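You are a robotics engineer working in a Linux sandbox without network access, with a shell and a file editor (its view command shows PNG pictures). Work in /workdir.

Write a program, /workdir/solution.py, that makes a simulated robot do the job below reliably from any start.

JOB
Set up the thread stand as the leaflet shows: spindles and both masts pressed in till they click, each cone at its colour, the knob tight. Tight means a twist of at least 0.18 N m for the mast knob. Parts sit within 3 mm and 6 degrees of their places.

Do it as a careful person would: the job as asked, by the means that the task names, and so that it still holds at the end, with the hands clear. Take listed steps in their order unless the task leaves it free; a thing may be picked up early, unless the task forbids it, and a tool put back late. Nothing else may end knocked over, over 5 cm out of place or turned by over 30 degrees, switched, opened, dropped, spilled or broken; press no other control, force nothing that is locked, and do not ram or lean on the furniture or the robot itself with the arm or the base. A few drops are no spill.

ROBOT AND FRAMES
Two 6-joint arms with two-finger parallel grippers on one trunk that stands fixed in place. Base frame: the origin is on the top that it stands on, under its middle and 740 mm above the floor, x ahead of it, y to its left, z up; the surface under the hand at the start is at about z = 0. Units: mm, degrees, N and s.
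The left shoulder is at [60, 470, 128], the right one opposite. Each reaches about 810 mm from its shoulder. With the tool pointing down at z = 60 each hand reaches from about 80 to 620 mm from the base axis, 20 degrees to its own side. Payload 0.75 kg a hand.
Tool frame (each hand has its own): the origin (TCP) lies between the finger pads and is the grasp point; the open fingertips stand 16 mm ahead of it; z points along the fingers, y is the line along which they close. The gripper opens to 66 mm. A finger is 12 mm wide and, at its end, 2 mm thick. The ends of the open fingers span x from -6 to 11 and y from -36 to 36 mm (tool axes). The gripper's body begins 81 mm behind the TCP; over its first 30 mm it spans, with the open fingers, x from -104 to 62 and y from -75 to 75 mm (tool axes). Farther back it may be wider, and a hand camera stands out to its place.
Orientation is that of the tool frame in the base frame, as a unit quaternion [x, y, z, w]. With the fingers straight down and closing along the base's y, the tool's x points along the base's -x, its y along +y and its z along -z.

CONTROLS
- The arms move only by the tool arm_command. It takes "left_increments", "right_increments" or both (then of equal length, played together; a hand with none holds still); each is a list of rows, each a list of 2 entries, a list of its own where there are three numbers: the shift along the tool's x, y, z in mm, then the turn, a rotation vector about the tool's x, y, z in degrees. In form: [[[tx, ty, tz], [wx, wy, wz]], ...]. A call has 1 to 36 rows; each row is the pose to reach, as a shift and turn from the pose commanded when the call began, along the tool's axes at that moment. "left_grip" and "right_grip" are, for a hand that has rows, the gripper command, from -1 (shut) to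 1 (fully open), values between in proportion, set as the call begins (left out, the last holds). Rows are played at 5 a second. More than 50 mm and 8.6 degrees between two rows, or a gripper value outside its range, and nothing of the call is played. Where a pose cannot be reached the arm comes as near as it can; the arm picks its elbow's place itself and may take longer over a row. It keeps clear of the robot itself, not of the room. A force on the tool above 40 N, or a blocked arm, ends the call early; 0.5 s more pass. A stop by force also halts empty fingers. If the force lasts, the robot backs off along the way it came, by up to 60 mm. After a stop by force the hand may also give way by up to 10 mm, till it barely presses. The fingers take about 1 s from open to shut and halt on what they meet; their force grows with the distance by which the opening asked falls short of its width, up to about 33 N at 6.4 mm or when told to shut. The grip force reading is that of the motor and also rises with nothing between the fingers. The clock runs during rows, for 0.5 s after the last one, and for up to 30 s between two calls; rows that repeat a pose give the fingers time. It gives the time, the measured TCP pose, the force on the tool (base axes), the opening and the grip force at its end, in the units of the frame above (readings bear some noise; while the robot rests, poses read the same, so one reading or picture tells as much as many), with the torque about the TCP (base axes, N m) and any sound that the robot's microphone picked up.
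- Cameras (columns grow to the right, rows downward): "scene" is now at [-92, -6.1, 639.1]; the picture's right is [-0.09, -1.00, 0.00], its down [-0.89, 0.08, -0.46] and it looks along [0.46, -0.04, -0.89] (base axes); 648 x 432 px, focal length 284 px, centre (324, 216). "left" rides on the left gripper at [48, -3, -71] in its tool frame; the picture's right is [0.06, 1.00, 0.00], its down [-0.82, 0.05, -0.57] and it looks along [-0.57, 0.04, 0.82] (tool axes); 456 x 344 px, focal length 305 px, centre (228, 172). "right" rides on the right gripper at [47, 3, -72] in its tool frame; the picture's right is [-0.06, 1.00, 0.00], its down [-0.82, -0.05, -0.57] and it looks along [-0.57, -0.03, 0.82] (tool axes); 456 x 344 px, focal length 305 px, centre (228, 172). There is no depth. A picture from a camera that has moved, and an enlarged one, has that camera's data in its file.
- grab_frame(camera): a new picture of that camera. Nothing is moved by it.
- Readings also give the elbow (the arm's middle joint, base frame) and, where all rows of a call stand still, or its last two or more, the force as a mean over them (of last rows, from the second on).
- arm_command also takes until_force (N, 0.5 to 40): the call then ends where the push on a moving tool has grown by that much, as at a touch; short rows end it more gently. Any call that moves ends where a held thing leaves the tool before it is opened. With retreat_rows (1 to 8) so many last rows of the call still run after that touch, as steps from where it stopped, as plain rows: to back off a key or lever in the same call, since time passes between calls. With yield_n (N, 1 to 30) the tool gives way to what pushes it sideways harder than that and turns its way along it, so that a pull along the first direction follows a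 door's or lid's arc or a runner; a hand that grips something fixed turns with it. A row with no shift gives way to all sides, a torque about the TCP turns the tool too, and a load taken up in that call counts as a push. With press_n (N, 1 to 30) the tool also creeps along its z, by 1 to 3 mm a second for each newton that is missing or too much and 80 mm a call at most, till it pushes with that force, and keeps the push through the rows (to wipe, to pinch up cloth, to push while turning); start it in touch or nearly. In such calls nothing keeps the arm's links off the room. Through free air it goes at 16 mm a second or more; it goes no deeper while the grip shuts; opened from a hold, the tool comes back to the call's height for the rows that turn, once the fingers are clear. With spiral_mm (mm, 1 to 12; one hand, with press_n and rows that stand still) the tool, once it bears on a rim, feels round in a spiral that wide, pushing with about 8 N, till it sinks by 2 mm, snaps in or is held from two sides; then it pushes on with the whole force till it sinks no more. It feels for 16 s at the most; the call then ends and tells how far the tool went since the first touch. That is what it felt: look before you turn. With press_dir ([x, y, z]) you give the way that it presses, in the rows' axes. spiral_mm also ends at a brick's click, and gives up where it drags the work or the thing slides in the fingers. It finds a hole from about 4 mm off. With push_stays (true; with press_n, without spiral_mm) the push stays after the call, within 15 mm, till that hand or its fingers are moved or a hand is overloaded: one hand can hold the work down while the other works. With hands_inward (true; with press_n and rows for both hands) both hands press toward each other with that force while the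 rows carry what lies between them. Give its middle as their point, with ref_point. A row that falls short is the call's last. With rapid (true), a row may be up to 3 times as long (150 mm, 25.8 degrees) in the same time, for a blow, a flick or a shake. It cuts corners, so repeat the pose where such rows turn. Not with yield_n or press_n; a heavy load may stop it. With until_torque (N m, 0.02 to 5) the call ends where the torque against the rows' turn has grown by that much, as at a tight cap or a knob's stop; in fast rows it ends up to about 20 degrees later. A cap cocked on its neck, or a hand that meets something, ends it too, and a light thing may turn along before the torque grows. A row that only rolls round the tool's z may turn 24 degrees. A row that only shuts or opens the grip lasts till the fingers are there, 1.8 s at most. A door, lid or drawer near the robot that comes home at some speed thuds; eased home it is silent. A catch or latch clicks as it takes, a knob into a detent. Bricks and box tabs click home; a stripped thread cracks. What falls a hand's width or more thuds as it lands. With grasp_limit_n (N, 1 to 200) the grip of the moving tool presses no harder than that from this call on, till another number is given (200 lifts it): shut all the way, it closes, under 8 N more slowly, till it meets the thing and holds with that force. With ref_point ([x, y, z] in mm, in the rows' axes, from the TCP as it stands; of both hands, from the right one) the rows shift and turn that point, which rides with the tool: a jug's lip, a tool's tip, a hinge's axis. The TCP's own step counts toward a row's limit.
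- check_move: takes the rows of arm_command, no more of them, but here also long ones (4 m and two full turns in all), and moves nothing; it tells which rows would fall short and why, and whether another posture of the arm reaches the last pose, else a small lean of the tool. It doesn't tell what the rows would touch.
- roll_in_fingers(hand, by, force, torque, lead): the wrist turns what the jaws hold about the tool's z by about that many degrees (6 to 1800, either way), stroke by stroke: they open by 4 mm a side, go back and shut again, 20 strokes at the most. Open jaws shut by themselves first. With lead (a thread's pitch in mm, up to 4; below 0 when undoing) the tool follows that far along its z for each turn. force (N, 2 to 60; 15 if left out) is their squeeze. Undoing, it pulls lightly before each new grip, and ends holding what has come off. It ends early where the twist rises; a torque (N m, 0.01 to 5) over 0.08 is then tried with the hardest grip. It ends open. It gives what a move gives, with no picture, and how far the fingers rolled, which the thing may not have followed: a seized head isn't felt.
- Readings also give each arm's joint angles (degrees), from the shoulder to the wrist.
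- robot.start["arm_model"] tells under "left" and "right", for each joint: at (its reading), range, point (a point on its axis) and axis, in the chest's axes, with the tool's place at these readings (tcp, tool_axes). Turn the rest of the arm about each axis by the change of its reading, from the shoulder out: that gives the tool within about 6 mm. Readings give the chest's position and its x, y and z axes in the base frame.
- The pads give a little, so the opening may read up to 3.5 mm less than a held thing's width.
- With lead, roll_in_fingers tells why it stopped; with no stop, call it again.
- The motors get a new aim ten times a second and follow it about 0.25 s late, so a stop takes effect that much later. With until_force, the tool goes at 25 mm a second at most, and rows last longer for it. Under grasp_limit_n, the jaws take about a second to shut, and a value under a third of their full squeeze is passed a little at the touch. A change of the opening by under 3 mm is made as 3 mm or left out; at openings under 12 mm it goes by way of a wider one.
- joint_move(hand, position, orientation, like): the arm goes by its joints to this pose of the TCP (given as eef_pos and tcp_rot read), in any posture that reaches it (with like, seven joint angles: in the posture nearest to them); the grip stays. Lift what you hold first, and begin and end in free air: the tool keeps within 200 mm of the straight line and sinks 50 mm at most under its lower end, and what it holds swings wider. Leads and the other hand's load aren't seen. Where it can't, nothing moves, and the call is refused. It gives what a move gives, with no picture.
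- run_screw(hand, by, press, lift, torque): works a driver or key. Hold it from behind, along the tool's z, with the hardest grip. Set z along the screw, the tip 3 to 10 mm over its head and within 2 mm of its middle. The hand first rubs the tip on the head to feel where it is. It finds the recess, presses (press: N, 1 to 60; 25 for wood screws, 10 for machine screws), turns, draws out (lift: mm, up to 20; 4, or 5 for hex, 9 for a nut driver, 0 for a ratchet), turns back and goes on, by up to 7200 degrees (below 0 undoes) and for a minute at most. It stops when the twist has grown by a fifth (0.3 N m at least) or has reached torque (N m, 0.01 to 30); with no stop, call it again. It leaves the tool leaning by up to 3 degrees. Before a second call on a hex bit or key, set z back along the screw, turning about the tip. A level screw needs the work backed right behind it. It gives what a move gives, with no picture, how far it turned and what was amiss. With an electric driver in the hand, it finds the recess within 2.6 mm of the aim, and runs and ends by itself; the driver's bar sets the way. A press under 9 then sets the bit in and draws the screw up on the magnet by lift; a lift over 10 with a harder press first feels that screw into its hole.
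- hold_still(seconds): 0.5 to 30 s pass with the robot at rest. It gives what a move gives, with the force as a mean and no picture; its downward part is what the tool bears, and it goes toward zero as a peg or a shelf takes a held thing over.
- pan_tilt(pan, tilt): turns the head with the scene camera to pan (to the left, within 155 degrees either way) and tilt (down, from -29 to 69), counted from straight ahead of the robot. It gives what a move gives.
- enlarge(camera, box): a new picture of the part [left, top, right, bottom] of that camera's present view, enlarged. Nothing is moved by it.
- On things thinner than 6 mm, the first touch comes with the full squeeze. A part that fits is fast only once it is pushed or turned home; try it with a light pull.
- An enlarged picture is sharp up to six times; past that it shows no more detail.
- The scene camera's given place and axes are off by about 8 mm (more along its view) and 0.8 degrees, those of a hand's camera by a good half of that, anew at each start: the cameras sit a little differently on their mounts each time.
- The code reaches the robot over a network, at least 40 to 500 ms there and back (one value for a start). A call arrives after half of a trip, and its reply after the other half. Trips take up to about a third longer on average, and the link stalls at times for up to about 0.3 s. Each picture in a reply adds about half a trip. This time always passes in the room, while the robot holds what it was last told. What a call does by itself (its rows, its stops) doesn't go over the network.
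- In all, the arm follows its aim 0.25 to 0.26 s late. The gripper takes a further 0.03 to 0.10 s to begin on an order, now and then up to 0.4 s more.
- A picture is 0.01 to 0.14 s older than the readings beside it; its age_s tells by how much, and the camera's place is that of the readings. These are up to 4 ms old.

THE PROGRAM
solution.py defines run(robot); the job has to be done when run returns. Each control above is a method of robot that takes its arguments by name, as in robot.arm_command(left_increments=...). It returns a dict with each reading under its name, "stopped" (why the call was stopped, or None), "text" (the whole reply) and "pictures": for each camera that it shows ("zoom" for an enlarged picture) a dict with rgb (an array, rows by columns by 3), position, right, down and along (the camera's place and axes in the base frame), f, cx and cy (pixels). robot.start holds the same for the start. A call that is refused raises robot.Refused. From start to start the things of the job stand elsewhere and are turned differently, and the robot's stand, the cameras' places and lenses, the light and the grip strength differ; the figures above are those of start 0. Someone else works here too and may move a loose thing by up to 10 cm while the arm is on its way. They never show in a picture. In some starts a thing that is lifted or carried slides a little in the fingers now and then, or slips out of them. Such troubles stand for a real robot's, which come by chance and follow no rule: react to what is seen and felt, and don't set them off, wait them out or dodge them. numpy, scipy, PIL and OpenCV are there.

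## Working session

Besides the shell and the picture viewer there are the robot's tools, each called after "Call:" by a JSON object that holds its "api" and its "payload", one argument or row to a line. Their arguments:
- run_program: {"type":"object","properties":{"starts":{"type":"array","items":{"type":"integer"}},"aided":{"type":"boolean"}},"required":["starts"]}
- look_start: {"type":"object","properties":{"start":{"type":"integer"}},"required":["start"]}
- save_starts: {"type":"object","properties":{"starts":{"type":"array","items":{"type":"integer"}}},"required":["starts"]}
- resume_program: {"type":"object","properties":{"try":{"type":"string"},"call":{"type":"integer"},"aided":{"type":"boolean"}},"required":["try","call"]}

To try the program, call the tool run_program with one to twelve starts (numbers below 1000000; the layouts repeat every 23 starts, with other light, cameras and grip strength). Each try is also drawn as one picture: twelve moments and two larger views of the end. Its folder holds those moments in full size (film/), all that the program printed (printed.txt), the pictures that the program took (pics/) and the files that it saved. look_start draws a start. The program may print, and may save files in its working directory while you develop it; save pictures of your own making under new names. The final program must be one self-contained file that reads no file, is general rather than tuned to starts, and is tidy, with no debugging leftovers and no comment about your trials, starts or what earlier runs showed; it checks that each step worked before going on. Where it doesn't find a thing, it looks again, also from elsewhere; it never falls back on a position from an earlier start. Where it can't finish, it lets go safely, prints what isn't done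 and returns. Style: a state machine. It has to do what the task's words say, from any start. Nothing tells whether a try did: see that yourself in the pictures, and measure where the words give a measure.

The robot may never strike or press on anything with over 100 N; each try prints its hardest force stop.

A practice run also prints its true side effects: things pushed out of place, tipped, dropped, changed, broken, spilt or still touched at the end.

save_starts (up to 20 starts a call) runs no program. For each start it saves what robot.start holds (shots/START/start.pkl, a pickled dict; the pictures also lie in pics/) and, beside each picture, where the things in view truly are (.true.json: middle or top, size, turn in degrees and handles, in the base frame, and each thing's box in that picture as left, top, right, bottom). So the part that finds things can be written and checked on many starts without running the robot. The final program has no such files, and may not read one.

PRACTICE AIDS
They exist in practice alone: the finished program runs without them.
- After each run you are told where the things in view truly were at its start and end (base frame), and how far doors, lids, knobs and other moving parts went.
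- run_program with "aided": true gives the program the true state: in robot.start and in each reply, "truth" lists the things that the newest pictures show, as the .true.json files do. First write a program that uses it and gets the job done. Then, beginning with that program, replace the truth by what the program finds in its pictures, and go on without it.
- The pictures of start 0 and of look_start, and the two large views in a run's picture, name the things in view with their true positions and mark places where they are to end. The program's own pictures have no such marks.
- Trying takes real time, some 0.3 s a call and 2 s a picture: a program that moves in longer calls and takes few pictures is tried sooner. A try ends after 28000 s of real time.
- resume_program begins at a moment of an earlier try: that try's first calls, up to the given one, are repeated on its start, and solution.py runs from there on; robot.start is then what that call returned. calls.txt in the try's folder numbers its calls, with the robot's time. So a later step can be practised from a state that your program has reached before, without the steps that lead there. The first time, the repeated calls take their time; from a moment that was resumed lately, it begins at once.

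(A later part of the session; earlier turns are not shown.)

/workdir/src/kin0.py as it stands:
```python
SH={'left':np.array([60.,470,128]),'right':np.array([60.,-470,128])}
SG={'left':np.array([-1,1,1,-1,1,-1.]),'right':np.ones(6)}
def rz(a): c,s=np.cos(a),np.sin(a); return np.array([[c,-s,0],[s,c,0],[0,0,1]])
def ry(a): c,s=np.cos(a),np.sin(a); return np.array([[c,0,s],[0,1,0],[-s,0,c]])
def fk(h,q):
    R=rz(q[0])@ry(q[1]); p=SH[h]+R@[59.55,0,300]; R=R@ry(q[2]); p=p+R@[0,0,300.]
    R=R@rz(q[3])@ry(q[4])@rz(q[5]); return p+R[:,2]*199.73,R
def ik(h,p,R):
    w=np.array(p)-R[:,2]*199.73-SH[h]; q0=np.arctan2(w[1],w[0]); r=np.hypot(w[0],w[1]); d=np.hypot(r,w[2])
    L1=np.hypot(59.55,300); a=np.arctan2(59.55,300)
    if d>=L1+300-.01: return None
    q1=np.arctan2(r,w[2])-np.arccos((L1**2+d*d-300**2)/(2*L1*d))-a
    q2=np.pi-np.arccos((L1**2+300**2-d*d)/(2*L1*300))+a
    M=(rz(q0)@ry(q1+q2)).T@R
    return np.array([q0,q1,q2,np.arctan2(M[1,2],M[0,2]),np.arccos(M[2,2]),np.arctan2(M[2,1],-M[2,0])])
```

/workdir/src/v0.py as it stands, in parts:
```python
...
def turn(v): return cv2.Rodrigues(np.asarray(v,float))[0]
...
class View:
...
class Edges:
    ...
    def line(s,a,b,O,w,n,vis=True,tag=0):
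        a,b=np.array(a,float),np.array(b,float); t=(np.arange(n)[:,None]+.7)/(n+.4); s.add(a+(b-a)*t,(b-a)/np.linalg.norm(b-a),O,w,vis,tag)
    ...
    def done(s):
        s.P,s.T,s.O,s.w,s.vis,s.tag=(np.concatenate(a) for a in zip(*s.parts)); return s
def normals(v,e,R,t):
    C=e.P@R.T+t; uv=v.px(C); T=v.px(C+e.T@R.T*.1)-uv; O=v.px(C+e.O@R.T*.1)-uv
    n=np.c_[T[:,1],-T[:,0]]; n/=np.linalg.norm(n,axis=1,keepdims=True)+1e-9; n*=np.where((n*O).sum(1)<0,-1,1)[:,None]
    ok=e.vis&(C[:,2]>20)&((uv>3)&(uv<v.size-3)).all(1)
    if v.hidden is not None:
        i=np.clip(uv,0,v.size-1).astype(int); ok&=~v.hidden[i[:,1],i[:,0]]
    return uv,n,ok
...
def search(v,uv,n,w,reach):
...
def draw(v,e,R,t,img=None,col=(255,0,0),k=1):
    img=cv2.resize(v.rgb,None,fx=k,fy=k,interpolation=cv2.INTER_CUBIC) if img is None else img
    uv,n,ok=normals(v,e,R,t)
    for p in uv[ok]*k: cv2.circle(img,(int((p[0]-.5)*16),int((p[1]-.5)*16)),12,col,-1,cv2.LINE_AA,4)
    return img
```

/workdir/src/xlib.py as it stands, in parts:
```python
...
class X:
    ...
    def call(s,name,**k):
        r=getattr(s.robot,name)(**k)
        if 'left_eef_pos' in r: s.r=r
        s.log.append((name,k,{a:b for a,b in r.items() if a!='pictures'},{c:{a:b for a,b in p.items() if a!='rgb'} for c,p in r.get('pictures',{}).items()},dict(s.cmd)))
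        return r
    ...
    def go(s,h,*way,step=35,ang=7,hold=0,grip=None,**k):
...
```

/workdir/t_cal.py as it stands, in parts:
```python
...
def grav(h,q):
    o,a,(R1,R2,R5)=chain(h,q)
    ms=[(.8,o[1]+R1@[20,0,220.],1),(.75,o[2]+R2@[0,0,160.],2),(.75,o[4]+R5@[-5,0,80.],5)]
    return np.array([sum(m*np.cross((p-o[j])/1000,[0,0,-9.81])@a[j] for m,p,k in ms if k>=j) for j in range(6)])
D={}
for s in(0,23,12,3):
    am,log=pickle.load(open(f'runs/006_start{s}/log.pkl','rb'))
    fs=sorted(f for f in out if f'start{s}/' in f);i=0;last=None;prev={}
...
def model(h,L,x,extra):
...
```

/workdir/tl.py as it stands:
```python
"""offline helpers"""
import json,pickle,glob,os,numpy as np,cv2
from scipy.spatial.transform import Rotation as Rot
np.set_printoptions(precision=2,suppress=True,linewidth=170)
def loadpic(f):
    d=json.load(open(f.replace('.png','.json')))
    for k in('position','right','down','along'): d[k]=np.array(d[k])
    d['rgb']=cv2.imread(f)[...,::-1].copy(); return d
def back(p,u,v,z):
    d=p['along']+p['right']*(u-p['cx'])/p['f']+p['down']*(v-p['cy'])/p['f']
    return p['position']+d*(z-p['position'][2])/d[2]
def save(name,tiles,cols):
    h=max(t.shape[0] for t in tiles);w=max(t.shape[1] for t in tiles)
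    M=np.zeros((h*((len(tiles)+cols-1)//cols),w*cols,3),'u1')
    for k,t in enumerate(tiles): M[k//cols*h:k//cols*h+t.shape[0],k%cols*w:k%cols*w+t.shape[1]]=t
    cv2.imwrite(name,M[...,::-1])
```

```bash
cd /workdir; python3 - <<'E'
from t_cal import *
for s in(0,5):
    o=pickle.load(open(f'runs/008_start{s}/fr.pkl','rb'))
    if s==0:
        for k,a,d in o[21:42]: qc,q,F,M=d['right']; print(a,np.degrees(qc-q),F,M)
    for h in SH:
        for kk in range(3):
            L=[(a,d[h]) for k,a,d in o if k==kk];E=np.degrees([d[0]-d[1] for a,d in L])
            up=E[17:19].mean(0);dn=E[8:10].mean(0)
            print(s,h[0],kk,'sag',(up+dn)/2,'band',(up-dn)/2,grav(h,L[0][1][0])[[1,2,4]].round(1))
E
head -24 runs/008_start0/log.txt | grep -v '^right\|chest'
```

```text
0.5 [ 0.28 -0.18 -0.04 -0.1   0.18  0.44] [0.1, 0.1, 0.9] [-0.03, -0.05, 0.02]
1 [ 0.16 -0.38  0.4   0.22  0.03  0.05] [-0.3, 0.3, 1.0] [0.02, -0.07, 0.01]
0.75 [ 0.02 -0.91 -0.01 -0.06 -0.25 -0.17] [-1.3, -1.0, 0.3] [0.0, -0.06, -0.01]
0.5 [-0.17 -1.52 -0.11 -0.06 -0.51 -0.08] [-2.0, -2.0, -0.9] [0.06, -0.02, 0.0]
0.25 [-0.01 -2.1  -0.26 -0.21 -0.56 -0.15] [0.2, 0.2, -0.6] [-0.08, 0.08, -0.01]
0 [ 0.05 -2.57 -0.68 -0.42 -0.28 -0.16] [0.8, 1.1, -0.5] [-0.06, 0.08, 0.0]
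-0.25 [ 0.03 -2.63 -0.62 -0.35 -0.39  0.2 ] [0.6, 1.7, 0.1] [-0.03, 0.07, -0.03]
-0.5 [-0.08 -3.08 -0.16 -0.16 -0.45  0.  ] [0.4, 0.7, -2.0] [0.01, 0.03, 0.02]
-0.75 [-0.2  -3.04 -0.18 -0.16 -0.41 -0.2 ] [1.0, 1.3, -1.3] [-0.01, 0.04, -0.02]
-1 [-0.16 -3.13 -0.05 -0.33 -0.71 -0.23] [0.8, 1.1, -1.1] [-0.04, 0.09, -0.01]
-1 [-0.14 -3.07 -0.06 -0.28 -0.66 -0.22] [0.1, 1.7, -0.6] [-0.02, 0.08, 0.0]
-0.75 [ 0.03 -2.37  0.12  0.05 -0.2  -0.08] [3.3, 3.2, -0.1] [-0.07, -0.03, -0.01]
-0.5 [ 0.16 -1.9   0.22  0.01 -0.16  0.24] [2.6, 1.8, 1.3] [-0.06, 0.01, 0.01]
-0.25 [ 0.1  -1.25 -0.44  0.13  0.25  0.26] [-0.1, -0.7, -1.6] [0.06, -0.06, 0.0]
0 [ 0.11 -0.67 -0.15  0.15  0.36 -0.02] [0.9, 0.5, 1.4] [0.06, -0.1, -0.01]
0.25 [ 0.22 -0.23 -0.15  0.1   0.27  0.18] [-0.1, -0.4, 0.8] [0.05, -0.08, 0.05]
0.5 [ 0.14  0.02 -0.67  0.25  0.54  0.32] [-1.3, -0.8, 0.2] [0.08, -0.11, 0.01]
0.75 [ 0.21 -0.02 -0.45  0.24  0.32  0.12] [0.4, 0.0, 1.5] [-0.02, 0.02, 0.02]
1 [ 0.17 -0.2  -0.26  0.11  0.31  0.07] [-1.2, -0.7, 0.4] [0.09, -0.06, 0.0]
1 [ 0.11 -0.21 -0.34  0.21  0.35  0.  ] [-1.7, -1.4, -1.1] [0.08, -0.02, 0.0]
1 [ 0.12 -0.17 -0.4   0.21  0.37  0.02] [-1.0, -1.6, 0.3] [0.1, -0.05, -0.01]
0 l 0 sag [-0.01 -1.   -0.18  0.04 -0.13 -0.05] band [0.16 1.01 0.36 0.07 0.14 0.18] [4.3 3.4 0. ]
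0 l 1 sag [ 0.02 -1.41 -0.43  0.03  0.02  0.07] band [0.08 1.14 0.46 0.12 0.11 0.01] [6.6 3.4 0. ]
0 l 2 sag [-0.09 -0.74 -0.3   0.04 -0.02  0.03] band [0.14 0.92 0.31 0.05 0.19 0.06] [2.6 3.2 0. ]
0 r 0 sag [-0.01 -1.13 -0.21 -0.03 -0.07 -0.01] band [0.11 1.04 0.29 0.16 0.31 0.26] [4.3 3.4 0. ]
0 r 1 sag [ 0.01 -1.6  -0.23 -0.04 -0.12 -0.06] band [ 0.18  1.49 -0.12  0.21  0.44  0.15] [7.5 3.4 0. ]
0 r 2 sag [ 0.04 -0.49 -0.31 -0.06 -0.15  0.1 ] band [-0.04  0.94  0.3   0.11  0.36  0.09] [2.2 3.1 0. ]
5 l 0 sag [ 0.14 -0.81 -0.46 -0.02 -0.03  0.21] band [0.1  0.91 0.26 0.2  0.35 0.12] [4.3 3.4 0. ]
5 l 1 sag [-0.07 -1.38 -0.27 -0.    0.09 -0.07] band [0.13 1.13 0.2  0.18 0.29 0.24] [6.6 3.4 0. ]
5 l 2 sag [ 0.14 -0.67 -0.24 -0.07 -0.16  0.15] band [ 0.04  0.72  0.4   0.28  0.24 -0.05] [2.6 3.2 0. ]
5 r 0 sag [ 0.05 -0.92 -0.34  0.02 -0.02  0.03] band [0.15 0.96 0.38 0.15 0.27 0.23] [4.3 3.4 0. ]
5 r 1 sag [-0.08 -1.39 -0.43  0.01 -0.1   0.04] band [0.02 1.36 0.01 0.26 0.35 0.1 ] [7.5 3.4 0. ]
5 r 2 sag [ 0.04 -0.58 -0.3   0.04  0.01  0.02] band [0.23 0.98 0.36 0.19 0.1  0.27] [2.2 3.1 0. ]
time: 1.4
left_eef_pos: [302.0, 145.2, 245.3]
left_tcp_rot: [0.173, 0.985, 0.014, -0.014]
left_wrist_force: [2.8, -4.3, 1.1]
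left_moment: [0.07, 0.11, 0.02]
left_gripper_width: 66.0
left_gripper_force: 0.1
left_joint angles: [53.3, 10.8, 0.0, 72.8, 0.0, 98.7, 33.3]
left_elbow: [129.1, 378.1, 412.2]
head pan, tilt: [-5.1, 62.7]
time: 2.3
left_eef_pos: [302.4, 145.8, 244.9]
left_tcp_rot: [0.173, 0.985, 0.014, -0.014]
left_wrist_force: [2.7, -4.7, 2.2]
```

```bash
cd /workdir
cat > t_fin.py <<'E'
from t_cal import *
M={}
for (s,h),L in D.items():
    sg=np.r_[[3]*6,[.5]*3,[4]*3,1,1,.5]
    f=lambda x:np.r_[(model(h,L,x,lambda d,e:0)/[.15,.15,.15,.5,.5,.5]).ravel(),x/sg]
    x=least_squares(f,np.zeros(15),loss='soft_l1').x
    M[s,h]=(turn(np.radians(x[6:9]))@L[0]['Rm'],L[0]['pm']+x[9:12])
    print(s,h,L[0]['pm'],M[s,h][1])
Rm,pm=M[0,'right']
def ray(f,u,v):
    p=loadpic(f);d=Rm@[(u-p['cx'])/p['f'],(v-p['cy'])/p['f'],1];return d
for f,u,v,y in (('005_zoom',66,174,-33),('005_zoom',77,210,-33),('005_zoom',371,156,33),('005_zoom',367,192,33)):
    d=ray(f'runs/007_start0/pics/{f}.png',u,v);print(pm+d*(16-pm[2])/d[2])
P=dict(ax=6,ay=2,az=16,bx=-6,by=0,bz=16,cx=6,cy=0,dx=14,dy=25,ex=-12,ey=3)
def fing(eye,w,P=P):
    g=type('g',(),P);e=Edges()
    for s in(-1,1):
        m=np.array([1,s,1]);o=np.array([0,s*w/2,0])
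        A,B,C,Dd,E=(np.array(a)*m+o for a in([g.ax,g.ay,g.az],[g.bx,g.by,g.bz],[g.cx,g.cy,g.az],[g.dx,g.dy,-20],[g.ex,g.ey,-20]))
        e.line(A,Dd,[1,0,1],DARK,20,tag=1);e.line(C,B,[0,-s,0],DARK,8,vis=w>20,tag=2);e.line(B,E,[0,-s,0],DARK,20,vis=w>20,tag=3)
    return e.done()
tiles=[]
for f in('005_zoom','008_right'):
    v=View(loadpic(f'runs/007_start0/pics/{f}.png'));tiles.append(draw(v,fing(0,66 if '5' in f else 0),Rm.T,-Rm.T@pm))
pickle.dump(M,open('mounts.pkl','wb'))
# edges as lines in the picture
rows=[]
for (s,h),(Rm,pm) in M.items():
    fs=sorted(glob.glob(f'runs/006_start{s}/pics/*_{h}.png'))
    im=np.max([cv2.imread(f) for f in fs],0)[...,::-1].copy();p=loadpic(fs[0]);p['rgb']=im;v=View(p)
    rows.append((v,Rm,pm,66))
rows.append((View(loadpic('runs/007_start0/pics/008_right.png')),*M[0,'right'],0))
rows.append((View(loadpic('runs/005_start0/pics/027_right.png')),*M[0,'right'],28.2))
keys=list(P)
for reach in(30,24,16,12,8,6,4,4):
    J=[];r=[]
    for v,Rm,pm,w in rows:
        R,t=Rm.T,-Rm.T@pm;e=fing(0,w);uv,n,ok=normals(v,e,R,t);off,st=search(v,uv,n,e.w,reach);ok&=st>.1
        J.append(np.stack([((v.px(fing(0,w,{**P,k:P[k]+.01}).P@R.T+t)-uv)*n).sum(1)/.01 for k in keys],1)[ok]);r.append(off[ok])
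    rr=r;J=np.vstack(J);r=np.concatenate(r);w=1/(1+(r/(reach/2))**2)
    d=np.linalg.solve(J.T@(J*w[:,None])+np.eye(len(keys))*30,J.T@(w*r))
    for k,dd in zip(keys,d):P[k]=float(P[k]+dd)
print({k:round(a,2) for k,a in P.items()},[round(float(np.std(a)),2) for a in rr])
tiles=[draw(v,fing(0,w),Rm.T,-Rm.T@pm) for v,Rm,pm,w in (rows[1],rows[-2],rows[-1])]
save('view/a.png',tiles,3)
E
python3 t_fin.py
```

```text
0 right [ 47.78   2.98 -71.32] [ 53.87   4.42 -71.79]
0 left [ 47.01  -2.63 -72.57] [ 46.17  -2.91 -72.08]
23 right [ 47.7    2.57 -71.28] [ 47.41   2.23 -70.84]
23 left [ 47.46  -2.29 -72.52] [ 46.29  -1.44 -70.65]
12 right [ 47.59   3.08 -71.4 ] [ 49.54   3.59 -75.92]
12 left [ 46.96  -2.97 -72.39] [ 42.95  -5.05 -70.23]
3 right [ 47.68   2.97 -71.29] [ 48.59   3.87 -71.61]
3 left [ 47.02  -2.81 -72.32] [ 43.55  -0.93 -66.42]
[  8.74 -32.71  16.  ]
[ -0.52 -32.63  16.  ]
[ 9.01 32.59 16.  ]
[ 0.18 32.76 16.  ]
{'ax': 8.41, 'ay': 0.97, 'az': 17.24, 'bx': -1.81, 'by': 0.39, 'bz': 17.01, 'cx': 6.0, 'cy': 0.35, 'dx': 15.97, 'dy': 18.1, 'ex': -12.75, 'ey': 2.97} [0.39, 1.76, 1.64, 3.14, 0.43, 1.04, 0.96, 1.46, 0.54, 1.41]
```

View /workdir/view/a.png

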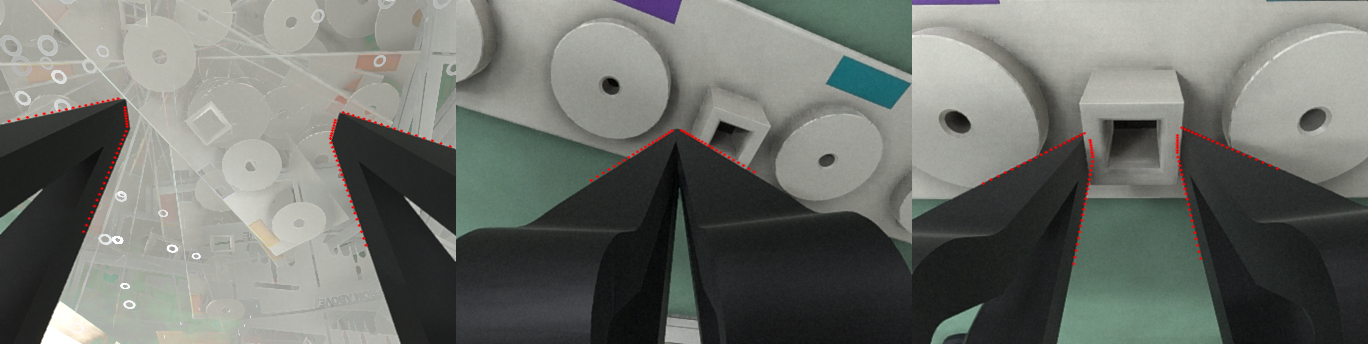

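```bash
cd /workdir; cat > src/a_core.py <<'E'
"""Sets up the overlock thread stand as its leaflet shows.

The program finds the parts with the scene camera, calibrates both arms on the stand's
base, slides the base to where the arms can work on it, and fits the parts in the
leaflet's order. Lengths are in mm and angles in radians; poses are 4 x 4 matrices.
"""
import itertools

import cv2
import numpy as np
from scipy.optimize import least_squares
from scipy.spatial.transform import Rotation

DEG = np.pi / 180
UP = np.array([0.0, 0.0, 1.0])
HANDS = ("left", "right")
np.set_printoptions(precision=2, suppress=True, linewidth=170)  #DEV
LOG = open("log.txt", "w") if __name__ != "offline" else None  #DEV
def log(*a): print(*a, file=LOG, flush=True)  #DEV


class Setback(Exception):
    """A step did not work; the state machine looks again and has another go."""


# ---------------------------------------------------------------- geometry

def turn(rotvec):
    return cv2.Rodrigues(np.array(rotvec, float))[0]


def rotvec(R):
    return Rotation.from_matrix(R[:3, :3]).as_rotvec()


def rot_z(a):
    c, s = np.cos(a), np.sin(a)
    return np.array([[c, -s, 0], [s, c, 0], [0, 0, 1]])


def rot_y(a):
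    c, s = np.cos(a), np.sin(a)
    return np.array([[c, 0, s], [0, 1, 0], [-s, 0, c]])


def pose(p=(0, 0, 0), R=np.eye(3)):
    T = np.eye(4)
    T[:3, :3], T[:3, 3] = R, p
    return T


def flat(x, y, yaw=0.0, z=0.0):
    return pose((x, y, z), rot_z(yaw))


def inv(T):
    return pose(-T[:3, :3].T @ T[:3, 3], T[:3, :3].T)


def apply(T, points):
    return np.asarray(points, float) @ T[:3, :3].T + T[:3, 3]


def shifted(T, by):
    return pose(by) @ T


def nudge(x):
    """The pose of a shift x[:3] and a rotation vector x[3:]."""
    return pose(x[:3], turn(x[3:]))


def twist(T):
    return np.r_[T[:3, 3], rotvec(T)]


def yaw_of(T):
    return np.arctan2(T[1, 0], T[0, 0])


def lean_of(T):
    return np.arccos(np.clip(T[2, 2], -1, 1))


def wrap(a, period=2 * np.pi):
    return (a + period / 2) % period - period / 2


def norm(v):
    return np.linalg.norm(v, axis=-1)


def gap(A, B):
    """Distance between two poses, seen from above."""
    return norm(A[:2, 3] - B[:2, 3])


def tool_down(p, heading, tilt=0.0):
    """The tool at p, its camera looking along heading, its fingers tilted that way."""
    return pose(p, rot_z(heading) @ rot_y(np.pi - tilt))


def heading_of(T):
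    return np.arctan2(-T[0, 1], T[1, 1])


# ---------------------------------------------------------------- arm kinematics

SHOULDER = {"left": np.array([60.0, 470.0, 128.0]), "right": np.array([60.0, -470.0, 128.0])}
UPPER_ARM = np.array([59.55, 0.0, 300.0])
FOREARM, HAND = 300.0, 199.73
JOINT_LOW = np.array([-150, -70, 24, -120, 12, -163]) * DEG
JOINT_HIGH = np.array([150, 66, 168, 120, 120, 163]) * DEG


def links(hand, q):
    """Where the upper arm's corner, the elbow and the wrist are, and the tool's pose."""
    R = rot_z(q[0]) @ rot_y(q[1])
    corner = SHOULDER[hand] + R[:, 2] * UPPER_ARM[2]
    elbow = SHOULDER[hand] + R @ UPPER_ARM
    R = R @ rot_y(q[2])
    wrist = elbow + R[:, 2] * FOREARM
    R = R @ rot_z(q[3]) @ rot_y(q[4]) @ rot_z(q[5])
    return corner, elbow, wrist, pose(wrist + R[:, 2] * HAND, R)


def forward(hand, q):
    return links(hand, q)[3]


def inverse(hand, T):
    """Joint angles for a tool pose, elbow up; None beyond the arm's reach."""
    w = T[:3, 3] - T[:3, 2] * HAND - SHOULDER[hand]
    upper, d = norm(UPPER_ARM), norm(w)
    if not 20 < d < upper + FOREARM:
        return None
    bend = np.arctan2(UPPER_ARM[0], UPPER_ARM[2])
    waist = np.arctan2(w[1], w[0])
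    shoulder = (np.arctan2(norm(w[:2]), w[2]) - bend
                - np.arccos((upper ** 2 + d ** 2 - FOREARM ** 2) / (2 * upper * d)))
    elbow = np.pi + bend - np.arccos((upper ** 2 + FOREARM ** 2 - d ** 2) / (2 * upper * FOREARM))
    M = (rot_z(waist) @ rot_y(shoulder + elbow)).T @ T[:3, :3]
    return np.array([waist, shoulder, elbow, np.arctan2(M[1, 2], M[0, 2]),
                     np.arccos(np.clip(M[2, 2], -1, 1)), np.arctan2(M[2, 1], -M[2, 0])])


def joint_margin(q):
    """How far the joints are from the ends of their working ranges."""
    return -np.pi if q is None else min((q - JOINT_LOW).min(), (JOINT_HIGH - q).min())


def joint_friction(hand, q):
    """How far each joint sags under its aim, and how far it trails it when it moves."""
    _, elbow, wrist, T = links(hand, q)
    out = rot_z(q[0])[:, 0]
    reach = [(p - SHOULDER[hand]) @ out for p in (elbow, wrist, T[:3, 3])]
    load = np.dot(reach, [0.0091, 0.0084, 0.0029])
    sag = np.array([0, -0.1 - 0.2 * load, -0.3, 0, 0, 0])
    trail = np.array([0.13, 0.68 + 0.075 * abs(load), 0.3, 0.16, 0.26, 0.15])
    return sag * DEG, trail * DEG
E
cat > src/b_fit.py <<'E'


# ---------------------------------------------------------------- fitting outlines to pictures

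# What tells a thing's side of an edge from the other side, as weights on log R, G, B.
BRIGHT = np.ones(3) / 3
DARK = -BRIGHT
NOT_GREEN = np.array([1.0, -2.0, 1.0])
RED = np.array([0.7, -0.7, 0.0])
ANY = np.zeros(3)


class View:
    """A picture, with the pose that its camera reported and the pose that it really had."""

    def __init__(self, picture, camera):
        self.camera, self.rgb, self.f = camera, picture["rgb"], picture["f"]
        u, _, vt = np.linalg.svd(np.array([picture[k] for k in ("right", "down", "along")]).T)
        self.reported = self.pose = pose(picture["position"], u @ vt)
        self.centre = np.array([picture["cx"], picture["cy"]])
        self.size = np.array(self.rgb.shape[1::-1])
        self.hidden = np.zeros(self.rgb.shape[:2], bool)
        self.blurred = {}

    def soft(self, sigma):
        if sigma not in self.blurred:
            self.blurred[sigma] = np.log(cv2.GaussianBlur(self.rgb.astype("f4"), (0, 0), sigma) + 30)
        return self.blurred[sigma]

    def pixels(self, in_camera):
        return in_camera[..., :2] / np.maximum(in_camera[..., 2:], 1) * self.f + self.centre

    def project(self, points):
        return self.pixels(apply(inv(self.pose), points))

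    def on_plane(self, uv, z):
        """The points at height z that these pixels show."""
        xy = (np.asarray(uv, float) - self.centre) / self.f
        rays = np.concatenate([xy, np.ones_like(xy[..., :1])], -1) @ self.pose[:3, :3].T
        return self.pose[:3, 3] + rays * (z - self.pose[2, 3]) / np.minimum(rays[..., 2:], -1e-3)

    def sees(self, uv):
        i = np.clip(uv, 0, self.size - 1).astype(int)
        return ((uv > 3) & (uv < self.size - 3)).all(-1) & ~self.hidden[i[..., 1], i[..., 0]]

    def sample(self, uv, sigma):
        return sample(self.soft(sigma), uv)


def sample(image, uv):
    points = (uv - 0.5).astype("f4").reshape(-1, 2)
    padded = np.pad(points, ((0, -len(points) % 256), (0, 0))).reshape(-1, 256, 2)
    values = cv2.remap(image, padded, None, cv2.INTER_LINEAR, borderMode=cv2.BORDER_REPLICATE)
    return values.reshape((-1,) + image.shape[2:])[:len(points)].reshape(uv.shape[:-1] + image.shape[2:])


class Outline:
    """Points on the edges of a thing that can be seen from eye, in the thing's frame."""

    def __init__(self, eye):
        self.eye, self.rows = eye, []

    def add(self, points, along, outward, contrast, shown=True):
        rows = np.hstack(np.broadcast_arrays(points, along, outward, contrast))
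        self.rows.append(rows[np.broadcast_to(shown, len(rows))])

    def line(self, a, b, outward, contrast, n):
        a, b = np.array(a, float), np.array(b, float)
        steps = (np.arange(n)[:, None] + 0.7) / (n + 0.4)
        self.add(a + (b - a) * steps, (b - a) / norm(b - a), outward, contrast)

    def ring(self, centre, radius, contrast, n, facing=(-2, 2)):
        """A level circle, as far as its cosine towards the eye lies within facing."""
        a = np.arange(n) * 2 * np.pi / n
        out = np.c_[np.cos(a), np.sin(a), np.zeros(n)]
        points = np.add(centre, radius * out)
        sight = (self.eye - points)[:, :2]
        cosine = (sight * out[:, :2]).sum(1) / (norm(sight) + 1e-9)
        self.add(points, np.cross(UP, out), out, contrast, (cosine > facing[0]) & (cosine < facing[1]))

    def flanks(self, r0, z0, r1, z1, contrast, n):
        """The two silhouette lines of a cone round the z axis."""
        cosine = (r0 + (r1 - r0) / (z1 - z0) * (self.eye[2] - z0)) / (norm(self.eye[:2]) + 1e-9)
        if abs(cosine) < 0.95:
            for side in (-1, 1):
                out = rot_z(np.arctan2(self.eye[1], self.eye[0]) + side * np.arccos(cosine))[:, 0]
                self.line(out * r0 + UP * z0, out * r1 + UP * z1, out, contrast, n)

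    def rectangle(self, centre, half, contrast, spacing, near=True, far=True):
        """A level rectangle; near and far choose the sides that face the eye or face away."""
        for axis, side in itertools.product((0, 1), (-1, 1)):
            out, along = np.eye(3)[axis] * side, np.eye(3)[1 - axis] * half[1 - axis]
            middle = np.add(centre, out * half[axis])
            if near if (self.eye - middle) @ out > 0 else far:
                n = max(3, round(2 * half[1 - axis] / spacing))
                self.line(middle - along, middle + along, out, contrast, n)

    def post(self, half, z0, z1, contrast, n):
        """The two silhouette edges of an upright square bar."""
        for sx, sy in itertools.product((-1, 1), (-1, 1)):
            if (self.eye[0] * sx > half) != (self.eye[1] * sy > half):
                out = np.array([sx, sy, 0.0])
                self.line(out * half + UP * z0, out * half + UP * z1, out, contrast, n)


def outline_in(view, shape, T):
    """A shape's edge points at pose T that the view shows: points, pixels, normals, contrasts."""
    M = inv(view.pose) @ T
    outline = Outline(inv(M)[:3, 3])
    shape(outline)
    points, along, out, contrast = np.split(np.vstack(outline.rows), 4, axis=1)
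    in_camera = apply(M, points)
    uv = view.pixels(in_camera)
    normal = (view.pixels(apply(M, points + 0.1 * along)) - uv)[:, ::-1] * [1, -1]
    normal /= norm(normal)[:, None] + 1e-9
    normal *= np.where(((view.pixels(apply(M, points + 0.1 * out)) - uv) * normal).sum(1) < 0, -1, 1)[:, None]
    shown = view.sees(uv) & (in_camera[:, 2] > 20)
    return points[shown], uv[shown], normal[shown], contrast[shown]


def edge_strength(step, contrast):
    return np.where(contrast.any(-1), (step * contrast).sum(-1), 0.58 * norm(step))


def nearest_edges(view, uv, normal, contrast, reach):
    """How far along each normal the best edge lies, in pixels, and how strong it is."""
    step = 1.0 if reach <= 6 else 2.0 if reach <= 16 else 3.0
    t = np.arange(-np.ceil(reach / step) - 2, np.ceil(reach / step) + 3) * step
    across = (normal[:, ::-1] * [1, -1])[:, None, None] * (np.array([-1.5, 0, 1.5]) * step)[:, None]
    profile = view.sample(uv[:, None, None] + normal[:, None, None] * t[:, None, None] + across, 0.7 * step).mean(2)
    s = edge_strength(profile[:, :-2] - profile[:, 2:], contrast[:, None])
    middle, t = s[:, 1:-1], t[2:-2]
    peak = (middle >= s[:, :-2]) & (middle > s[:, 2:]) & (middle > 0)
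    i = np.arange(len(uv))
    j = np.argmax(np.where(peak, np.sqrt(np.abs(middle)) * np.exp(-0.5 * (t / reach) ** 2), -1), 1)
    a, b, c = s[i, j], s[i, j + 1], s[i, j + 2]
    offset = t[j] + step * np.clip(0.5 * (a - c) / np.minimum(a - 2 * b + c, -1e-9), -0.5, 0.5)
    return offset, np.where(peak[i, j], b, 0)


class Fit:
    """A shape's pose fitted to the edges in some views, starting from a guess.

    spread is how far the guess may be off, as shift and turn in the shape's own axes.
    quality is the share of the outline in view that was found, count the number of
    points found, and information the inverse covariance of the pose.
    """

    def __init__(self, views, shape, guess, spread, reaches=(12, 8, 5, 3, 2, 2), faint=0.03):
        self.pose, self.quality, self.count, self.information = guess, 0.0, 0, np.zeros((6, 6))
        spread = np.asarray(spread, float)
        moved = np.zeros(6)
        for reach in reaches:
            rows = np.vstack([self.measure(view, shape, reach) for view in views])
            shown = len(rows)
            rows = rows[rows[:, 7] > faint]
            if len(rows) < 6:
                self.quality, self.count = 0.0, 0
                return
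            J, offset, trust = rows[:, :6] * spread, rows[:, 6], np.minimum(rows[:, 7] / (4 * faint), 1)
            step = np.zeros(6)
            for scale in np.maximum(reach / np.array([2, 3, 4, 5]), 0.5):
                weight = trust / (1 + ((offset - J @ step) / scale) ** 2) ** 2 / (2 * scale) ** 2
                step = np.linalg.solve(J.T @ (J * weight[:, None]) + np.eye(6), J.T @ (weight * offset) - moved)
            moved += step
            self.pose = self.pose @ nudge(step * spread)
            self.count = int((np.abs(offset - J @ step) < 0.6 * max(reach, 2)).sum())
            self.quality = self.count / shown
            self.information = rows[:, :6].T @ (rows[:, :6] * weight[:, None])

    def measure(self, view, shape, reach):
        points, uv, normal, contrast = outline_in(view, shape, self.pose)
        if not len(points):
            return np.zeros((0, 8))
        M = inv(view.pose) @ self.pose
        c = apply(M, points)
        g = np.c_[normal, -(normal * c[:, :2]).sum(1) / c[:, 2]] * view.f / c[:, 2:] @ M[:3, :3]
        return np.c_[g, np.cross(points, g), np.transpose(nearest_edges(view, uv, normal, contrast, reach))]


def spread(shift, rise=1e-3, lean=1e-5, yaw=1e-5):
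    return np.array([shift, shift, rise, lean, lean, yaw])


def best_shift(view, shape, T, span, step=3.0, cap=0.15):
    """The shift of a shape's outline in the picture that meets the most edges, and its score."""
    _, uv, normal, contrast = outline_in(view, shape, T)
    if len(uv) < 8:
        return -1.0, np.zeros(2)
    grid = np.arange(-span, span + 0.1, step)
    shifts = np.stack(np.meshgrid(grid, grid), -1).reshape(-1, 2)
    at, half = uv + shifts[:, None], normal * step * 0.8
    strength = edge_strength(view.sample(at - half, 0.7 * step) - view.sample(at + half, 0.7 * step), contrast)
    scores = (np.clip(strength, -cap / 3, cap) * view.sees(at)).mean(1) / cap
    return scores.max(), shifts[scores.argmax()]


def swing_into_place(view, shape, T, span, rolls):
    """A guess for a shape's pose that allows for the camera being turned by some degrees."""
    def swung(turned):
        return view.pose @ pose(R=turn(turned)) @ inv(view.pose) @ T
    found = [best_shift(view, shape, swung([0, 0, roll]), span) + (roll,) for roll in rolls]
    _, (du, dv), roll = max(found, key=lambda f: f[0])
    return swung([-dv / view.f, du / view.f, roll])
E
cat > src/c_shapes.py <<'E'


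# ---------------------------------------------------------------- the parts

# The base's frame stands on the table under the mast's socket, with x along the row of seats.
SEATS = (-145.0, -60.0, 60.0, 145.0)
SEAT_RADIUS, SEAT_TOP, PLATE_TOP, SOCKET_TOP = 28.0, 23.2, 11.3, 39.0
TAG_Y = -41.2


def base_shape(o):
    for x in SEATS:
        o.ring((x, 0, SEAT_TOP), SEAT_RADIUS, BRIGHT, 28)
        o.ring((x, 0, SEAT_TOP - 0.5), 3.64, DARK, 10, facing=(-0.3, 2))
        o.rectangle((x, TAG_Y, PLATE_TOP), (19.6, 7.1), ANY, 5)
    o.rectangle((0, -3.45, PLATE_TOP), (184.25, 48.05), BRIGHT, 9, near=False)
    o.rectangle((0, 0, SOCKET_TOP), (14.2, 14.2), BRIGHT, 6)
    o.rectangle((0, 0, SOCKET_TOP), (7.9, 7.9), DARK, 4)


FINGER = dict(ax=8.41, ay=0.97, az=17.24, bx=-1.81, by=0.39, bz=17.01, cx=6.0, cy=0.35, dx=15.97, dy=18.1, ex=-12.75, ey=2.97)


def finger_corners(opening, side):
    g = type("g", (), FINGER)
    corners = np.array([[g.dx, g.dy, -20], [g.ax, g.ay, g.az], [g.cx, g.cy, g.az], [g.bx, g.by, g.bz], [g.ex, g.ey, -20]])
    return (corners + [0, opening / 2, 0]) * [1, side, 1]


def open_fingers_shape(o):
    for side in (-1, 1):
        outer, tip, front, back, inner = finger_corners(66, side)
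        o.line(tip, outer, (1, 0, 1), DARK, 20)
        o.line(front, back, (0, -side, 0), DARK, 8)
        o.line(back, inner, (0, -side, 0), DARK, 20)
E
cat > src/d_rig.py <<'E'


# ---------------------------------------------------------------- calibration

class Calibration:
    """Estimates how the cameras and joints differ from their readings, and where the base is.

    Every picture of the base or of the open fingers gives that thing's pose relative to
    the camera; one least-squares problem makes all of them agree.
    """

    SCENE = slice(0, 6)
    JOINTS = {"left": slice(6, 12), "right": slice(18, 24)}
    MOUNT = {"left": slice(12, 18), "right": slice(24, 30)}
    PRIOR = np.r_[9, 9, 12, [0.8 * DEG] * 3,
                  np.tile(np.r_[np.array([1.2, 0.5, 0.5, 3, 2, 2]) * DEG, 4, 4, 4, [0.45 * DEG] * 3], 2)]
    NOISE = np.r_[0.3, 0.3, 0.4, [0.08 * DEG] * 3]

    def __init__(self, start):
        self.x = np.zeros(len(self.PRIOR))
        self.sightings = []
        self.reported_mount = {hand: inv(read_pose(start, hand)) @ View(start["pictures"][hand], hand).reported
                               for hand in HANDS}

    def offsets(self, hand):
        return self.x[self.JOINTS[hand]]

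    def mount(self, hand, x=None):
        return self.reported_mount[hand] @ nudge((self.x if x is None else x)[self.MOUNT[hand]])

    def camera(self, name, reported, x=None):
        """The true pose of a camera that reports this one."""
        x = self.x if x is None else x
        if name == "scene":
            return reported @ nudge(x[self.SCENE])
        q = inverse(name, reported @ inv(self.reported_mount[name]))
        return forward(name, q + x[self.JOINTS[name]]) @ self.mount(name, x)

    def base(self):
        return flat(*self.x[-3:])

    def base_has_moved(self, guess):
        self.x = np.r_[self.x, guess[:2, 3], yaw_of(guess)]

    def add(self, view, fit, of_base=True):
        H = fit.information
        H = H - H @ np.linalg.solve(H + np.diag(self.NOISE ** -2), H)
        values, vectors = np.linalg.eigh(H)
        root = (vectors * np.sqrt(np.maximum(values, 0))).T
        self.sightings.append((view.camera, view.reported, len(self.x) - 3 if of_base else None,
                               inv(fit.pose) @ view.pose, root))

    def misfit(self, sighting, x):
        name, reported, index, camera_in_thing, root = sighting
        if index is None:
            thing_in_camera = inv(self.mount(name, x))
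        else:
            thing_in_camera = inv(self.camera(name, reported, x)) @ flat(*x[index:index + 3])
        return root @ twist(camera_in_thing @ thing_in_camera)

    def solve(self):
        n = len(self.PRIOR)
        scale = np.r_[self.PRIOR, np.tile([20, 20, 5 * DEG], (len(self.x) - n) // 3)]
        centre = np.r_[np.zeros(n), self.x[n:]]

        def residuals(z):
            return np.concatenate([z] + [self.misfit(s, centre + z * scale) for s in self.sightings])
        result = least_squares(residuals, (self.x - centre) / scale, loss="soft_l1", f_scale=2.0, max_nfev=12)
        self.x = centre + result.x * scale
        log("calib", np.array([norm(self.misfit(s, self.x)) for s in self.sightings]).round(1))  #DEV


def read_pose(reading, hand):
    return pose(reading[hand + "_eef_pos"], Rotation.from_quat(reading[hand + "_tcp_rot"]).as_matrix())
E
cat > off.py <<'E'
"""offline: load the program's modules"""
import glob as _g
from tl import loadpic,save,pickle,glob,json,os
__name__='offline'
for _f in sorted(_g.glob('/workdir/src/[a-z]_*.py')): exec(compile(open(_f).read(),_f,'exec'))
def draw(v,shape,T,img=None,col=(255,0,0),k=1):
    img=cv2.resize(v.rgb,None,fx=k,fy=k,interpolation=cv2.INTER_CUBIC) if img is None else img
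    for p in outline_in(v,shape,T)[1]*k: cv2.circle(img,(int((p[0]-.5)*16),int((p[1]-.5)*16)),13,col,-1,cv2.LINE_AA,4)
    return img
def start(s): return pickle.load(open(f'/workdir/shots/{s}/start.pkl','rb'))
def truth(s): return json.load(open(f'/workdir/shots/{s}/pics/000_scene.true.json'))['things']
E
cat > t_cal2.py <<'E'
from off import *
import off,time
def darkmask(v):
    m=cv2.GaussianBlur(v.rgb.max(-1),(0,0),1.5)<60
    n,l=cv2.connectedComponents(m.astype('u1')); keep=np.isin(l,[a for a in set(l[-1])|set(l[200:,0])|set(l[200:,-1]) if a])
    return cv2.dilate(keep.astype('u1'),np.ones((11,11)))>0
C={};FV={}
for s,bp in((0,(294,-5,-90)),(23,(294,-5,-90)),(12,(323,-30,-85)),(3,(294,-5,-90))):
    am,lg=pickle.load(open(f'runs/006_start{s}/log.pkl','rb'))
    st={'pictures':{}}
    for h in HANDS:
        i=[k for k,l in enumerate(lg) if h in l[3]][0];st.update({k:v for k,v in lg[i-1][2].items() if k.startswith(h)});st['pictures'][h]={**lg[i][3][h],'rgb':np.zeros((4,4,3))}
    c=Calibration(st);c.base_has_moved(flat(bp[0],bp[1],bp[2]*DEG)@pose((0,3.5,0)));t=time.time()
    for h in HANDS:
        fs=sorted(glob.glob(f'runs/006_start{s}/pics/*_{h}.png'))
        for f in fs[1:]:
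            v=View(loadpic(f),h);v.hidden=darkmask(v)
            g=swing_into_place(v,base_shape,c.base(),36,np.arange(-4,5,2)*DEG)
            fit=Fit([v],base_shape,g,spread(50,50,.2,.2));c.add(v,fit)
        p=loadpic(fs[0]);p['rgb']=np.max([loadpic(f)['rgb'] for f in fs],0);FV[s,h]=View(p,h)
    c.solve();C[s]=c;print(time.time()-t)
keys=list(FINGER)
nb={s:len(c.sightings) for s,c in C.items()}
extra=[(View(loadpic('runs/007_start0/pics/008_right.png'),'right'),0)]
def shp(w):
    def f(o):
        for side in(-1,1):
            outer,tip,front,back,inner=finger_corners(w,side);o.line(tip,outer,(1,0,1),DARK,20)
            if w>20:o.line(front,back,(0,-side,0),DARK,8);o.line(back,inner,(0,-side,0),DARK,20)
    return f
for it in range(6):
    J=[];r=[]
    for v,w,key in [(v,66,k) for k,v in FV.items()]+[(v,w,(0,'right')) for v,w in extra]:
        c=C[key[0]];v.pose=c.mount(key[1]);P,uv,n,con=outline_in(v,shp(w),np.eye(4));offs,st=nearest_edges(v,uv,n,con,8)
        Jg=[]
        for k in keys:
            FINGER[k]+=.01;Jg.append(((outline_in(v,shp(w),np.eye(4))[1]-uv)*n).sum(1)/.01);FINGER[k]-=.01
        Jg=np.array(Jg).T
        ff=Fit.__new__(Fit);ff.pose=np.eye(4);Jp=ff.measure(v,shp(w),8)[:,:6]*[.7,.7,1.5,.003,.003,.003]
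        J.append((Jg,Jp,offs,key))
    # geometry + per-camera mount slack
    ks=list(FV);A=[];b=[]
    for Jg,Jp,o,key in J:
        row=np.zeros((len(o),len(keys)+6*len(ks)));row[:,:len(keys)]=Jg*3;i=len(keys)+6*ks.index(key);row[:,i:i+6]=Jp;A.append(row);b.append(o)
    A=np.vstack(A);b=np.concatenate(b);z=np.linalg.solve(A.T@A+np.eye(A.shape[1]),A.T@b)
    for k,d in zip(keys,z*3):FINGER[k]=float(FINGER[k]+d)
print({k:round(a,2) for k,a in FINGER.items()},np.std(b-A@z));print(z[len(keys):].reshape(-1,6)*[.7,.7,1.5,.17,.17,.17])
for s,c in C.items():
    for h in HANDS:
        v=FV[s,h];v.pose=c.reported_mount[h]
        g=swing_into_place(v,open_fingers_shape,np.eye(4),30,[0]);fit=Fit([v],open_fingers_shape,g,spread(8,8,.02,.02));c.add(v,fit,False);print(fit.quality)
    c.solve()
    for h in HANDS:print(s,h,c.offsets(h)/DEG,c.mount(h)[:3,3],c.x[c.MOUNT[h]][3:]/DEG)
    print(c.x[-3:]*[1,1,1/DEG])
pickle.dump({s:(c.x,c.reported_mount) for s,c in C.items()},open('cal2.pkl','wb'))
E
python3 t_cal2.py 2>&1 | cut -c1-260
```

```text
calib [1.2 2.1 1.1 1.6 1.5 1.2 1.6 0.9 1.4 1.3 1.9 1.3 2.8 1.4 2.1 1.7 1.9 2.5 1.2 2.8 1.9 1.6 1.2 1.4 1.3 1.2 1.4 2.3 2.1 1.4 1.3 1.4 0.9 1.1 1.6 0.9 1.  1.3 1.1 2.4]
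14.552170515060425
calib [0.9 1.5 1.5 2.  1.3 1.  1.9 2.3 2.1 2.3 2.4 2.4 2.  1.7 1.7 2.2 2.2 1.1 2.  3.3 2.2 0.6 0.7 1.8 2.4 1.7 1.9 0.9 1.7 2.4 0.8 2.2 2.  1.3 1.4 1.7 2.9 2.4 1.6 1.6]
13.9184410572052
calib [1.8 1.7 3.3 2.  2.  2.  1.4 1.5 2.  3.2 3.2 2.  1.3 3.3 1.5 1.4 3.6 1.7 2.1 1.5 6.2 2.  3.1 2.5 3.5 5.5 4.5 2.1 4.6 4.7 2.3 7.9 3.8 5.7 4.4 2.3 1.2 4.5 2.3 4.2]
14.383360385894775
calib [1.5 0.9 1.9 1.6 0.9 1.1 2.1 1.4 0.4 1.5 1.5 1.4 2.  0.9 1.9 0.9 0.9 1.4 1.3 1.4 1.7 1.8 2.1 2.3 1.5 1.3 1.6 1.  1.9 1.8 0.5 1.1 1.7 1.3 1.1 1.2 1.3 0.6 1.1 1.4]
14.794122695922852
{'ax': 9.56, 'ay': 1.22, 'az': 11.76, 'bx': 0.68, 'by': -1.5, 'bz': 11.33, 'cx': 6.7, 'cy': -1.46, 'dx': 15.97, 'dy': 15.29, 'ex': -9.71, 'ey': 1.12} 0.1762694615530925
[[ 0.19  0.46 -0.54 -0.05 -0.02  0.09]
 [ 0.44  0.19 -0.3   0.07 -0.04 -0.12]
 [ 0.45  0.07 -0.78  0.06  0.01 -0.19]
 [-0.45  0.25  0.14  0.16  0.05 -0.4 ]
 [-0.31 -0.94 -1.9   0.07 -0.03 -0.03]
 [-0.76  0.15  3.29  0.03  0.13 -0.09]
 [-0.22 -0.48 -0.31  0.01 -0.01  0.13]
 [ 0.68  0.4   0.34  0.06 -0.09 -0.24]]
1.0
1.0
calib [1.2 2.1 1.1 1.6 1.4 1.2 1.5 0.9 1.5 1.3 2.  1.4 2.9 1.4 2.  1.8 1.8 2.6 1.3 2.8 1.8 1.7 1.2 1.4 1.2 1.1 1.5 2.2 2.  1.5 1.3 1.4 0.9 1.2 1.5 1.  1.1 1.4 1.2 2.3 1.3 1.5]
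0 left [-1.14  0.1   0.19  3.61  1.55 -1.11] [ 46.02  -3.19 -73.06] [-0.1  -0.19 -0.34]
0 right [ 0.69  0.06 -0.29 -1.16  1.   -2.17] [ 53.17   4.51 -72.6 ] [0.24 0.24 0.21]
[293.36  -3.45 -89.85]
1.0
1.0
calib [1.1 1.5 1.7 2.  1.2 1.  1.9 2.3 2.1 2.4 2.5 2.4 2.1 1.8 1.8 2.3 2.2 1.1 2.1 3.4 2.1 0.7 0.7 1.6 2.4 1.6 1.7 1.  1.6 2.7 0.9 2.4 2.1 1.1 1.3 1.4 2.3 2.6 1.6 1.5 1.4 1.2]
23 left [-1.11  0.16  0.15  3.58  1.48 -1.01] [ 45.59  -2.47 -71.76] [ 0.08 -0.05  0.2 ]
23 right [ 0.76  0.17 -0.34 -1.23  0.99 -1.93] [ 46.02   3.08 -72.69] [-0.37 -0.14  0.41]
[293.66  -3.24 -89.92]
1.0
1.0
calib [0.9 1.2 1.1 0.7 0.8 0.9 0.6 0.5 1.3 1.1 1.4 1.5 1.  2.6 1.4 0.6 2.1 0.5 1.6 1.3 3.5 1.4 2.8 2.2 2.2 4.6 2.8 2.7 3.4 2.6 2.6 5.1 1.7 4.9 2.6 1.9 1.4 2.8 2.2 1.6 1.8 1.7]
12 left [ 1.04 -0.22  0.13 -2.01  1.52 -0.26] [ 42.87  -5.33 -70.27] [-0.14 -0.35 -0.12]
12 right [ 1.44  0.77 -0.29 -3.9  -0.43  1.32] [ 49.2    3.81 -77.22] [-0.57 -0.21  0.05]
[325.2  -30.34 -84.35]
0.5760869565217391
1.0
calib [1.5 0.9 1.9 1.7 0.9 1.1 2.  1.5 0.5 1.4 1.6 1.5 1.9 0.8 2.  1.  0.8 1.3 1.4 1.4 1.7 1.8 2.1 2.4 1.6 1.5 1.6 1.  1.8 1.7 0.5 1.1 1.7 1.4 1.4 1.2 1.4 0.6 1.  1.5 7.6 2. ]
3 left [-0.81  0.09 -0.08  1.41 -0.41  0.42] [ 42.94  -1.56 -66.23] [-0.23  0.03  0.06]
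3 right [-0.93  0.26 -0.41  1.43  1.63 -1.53] [ 48.36   4.15 -73.02] [-0.28  0.01  0.31]
[297.85  -6.14 -90.35]
```

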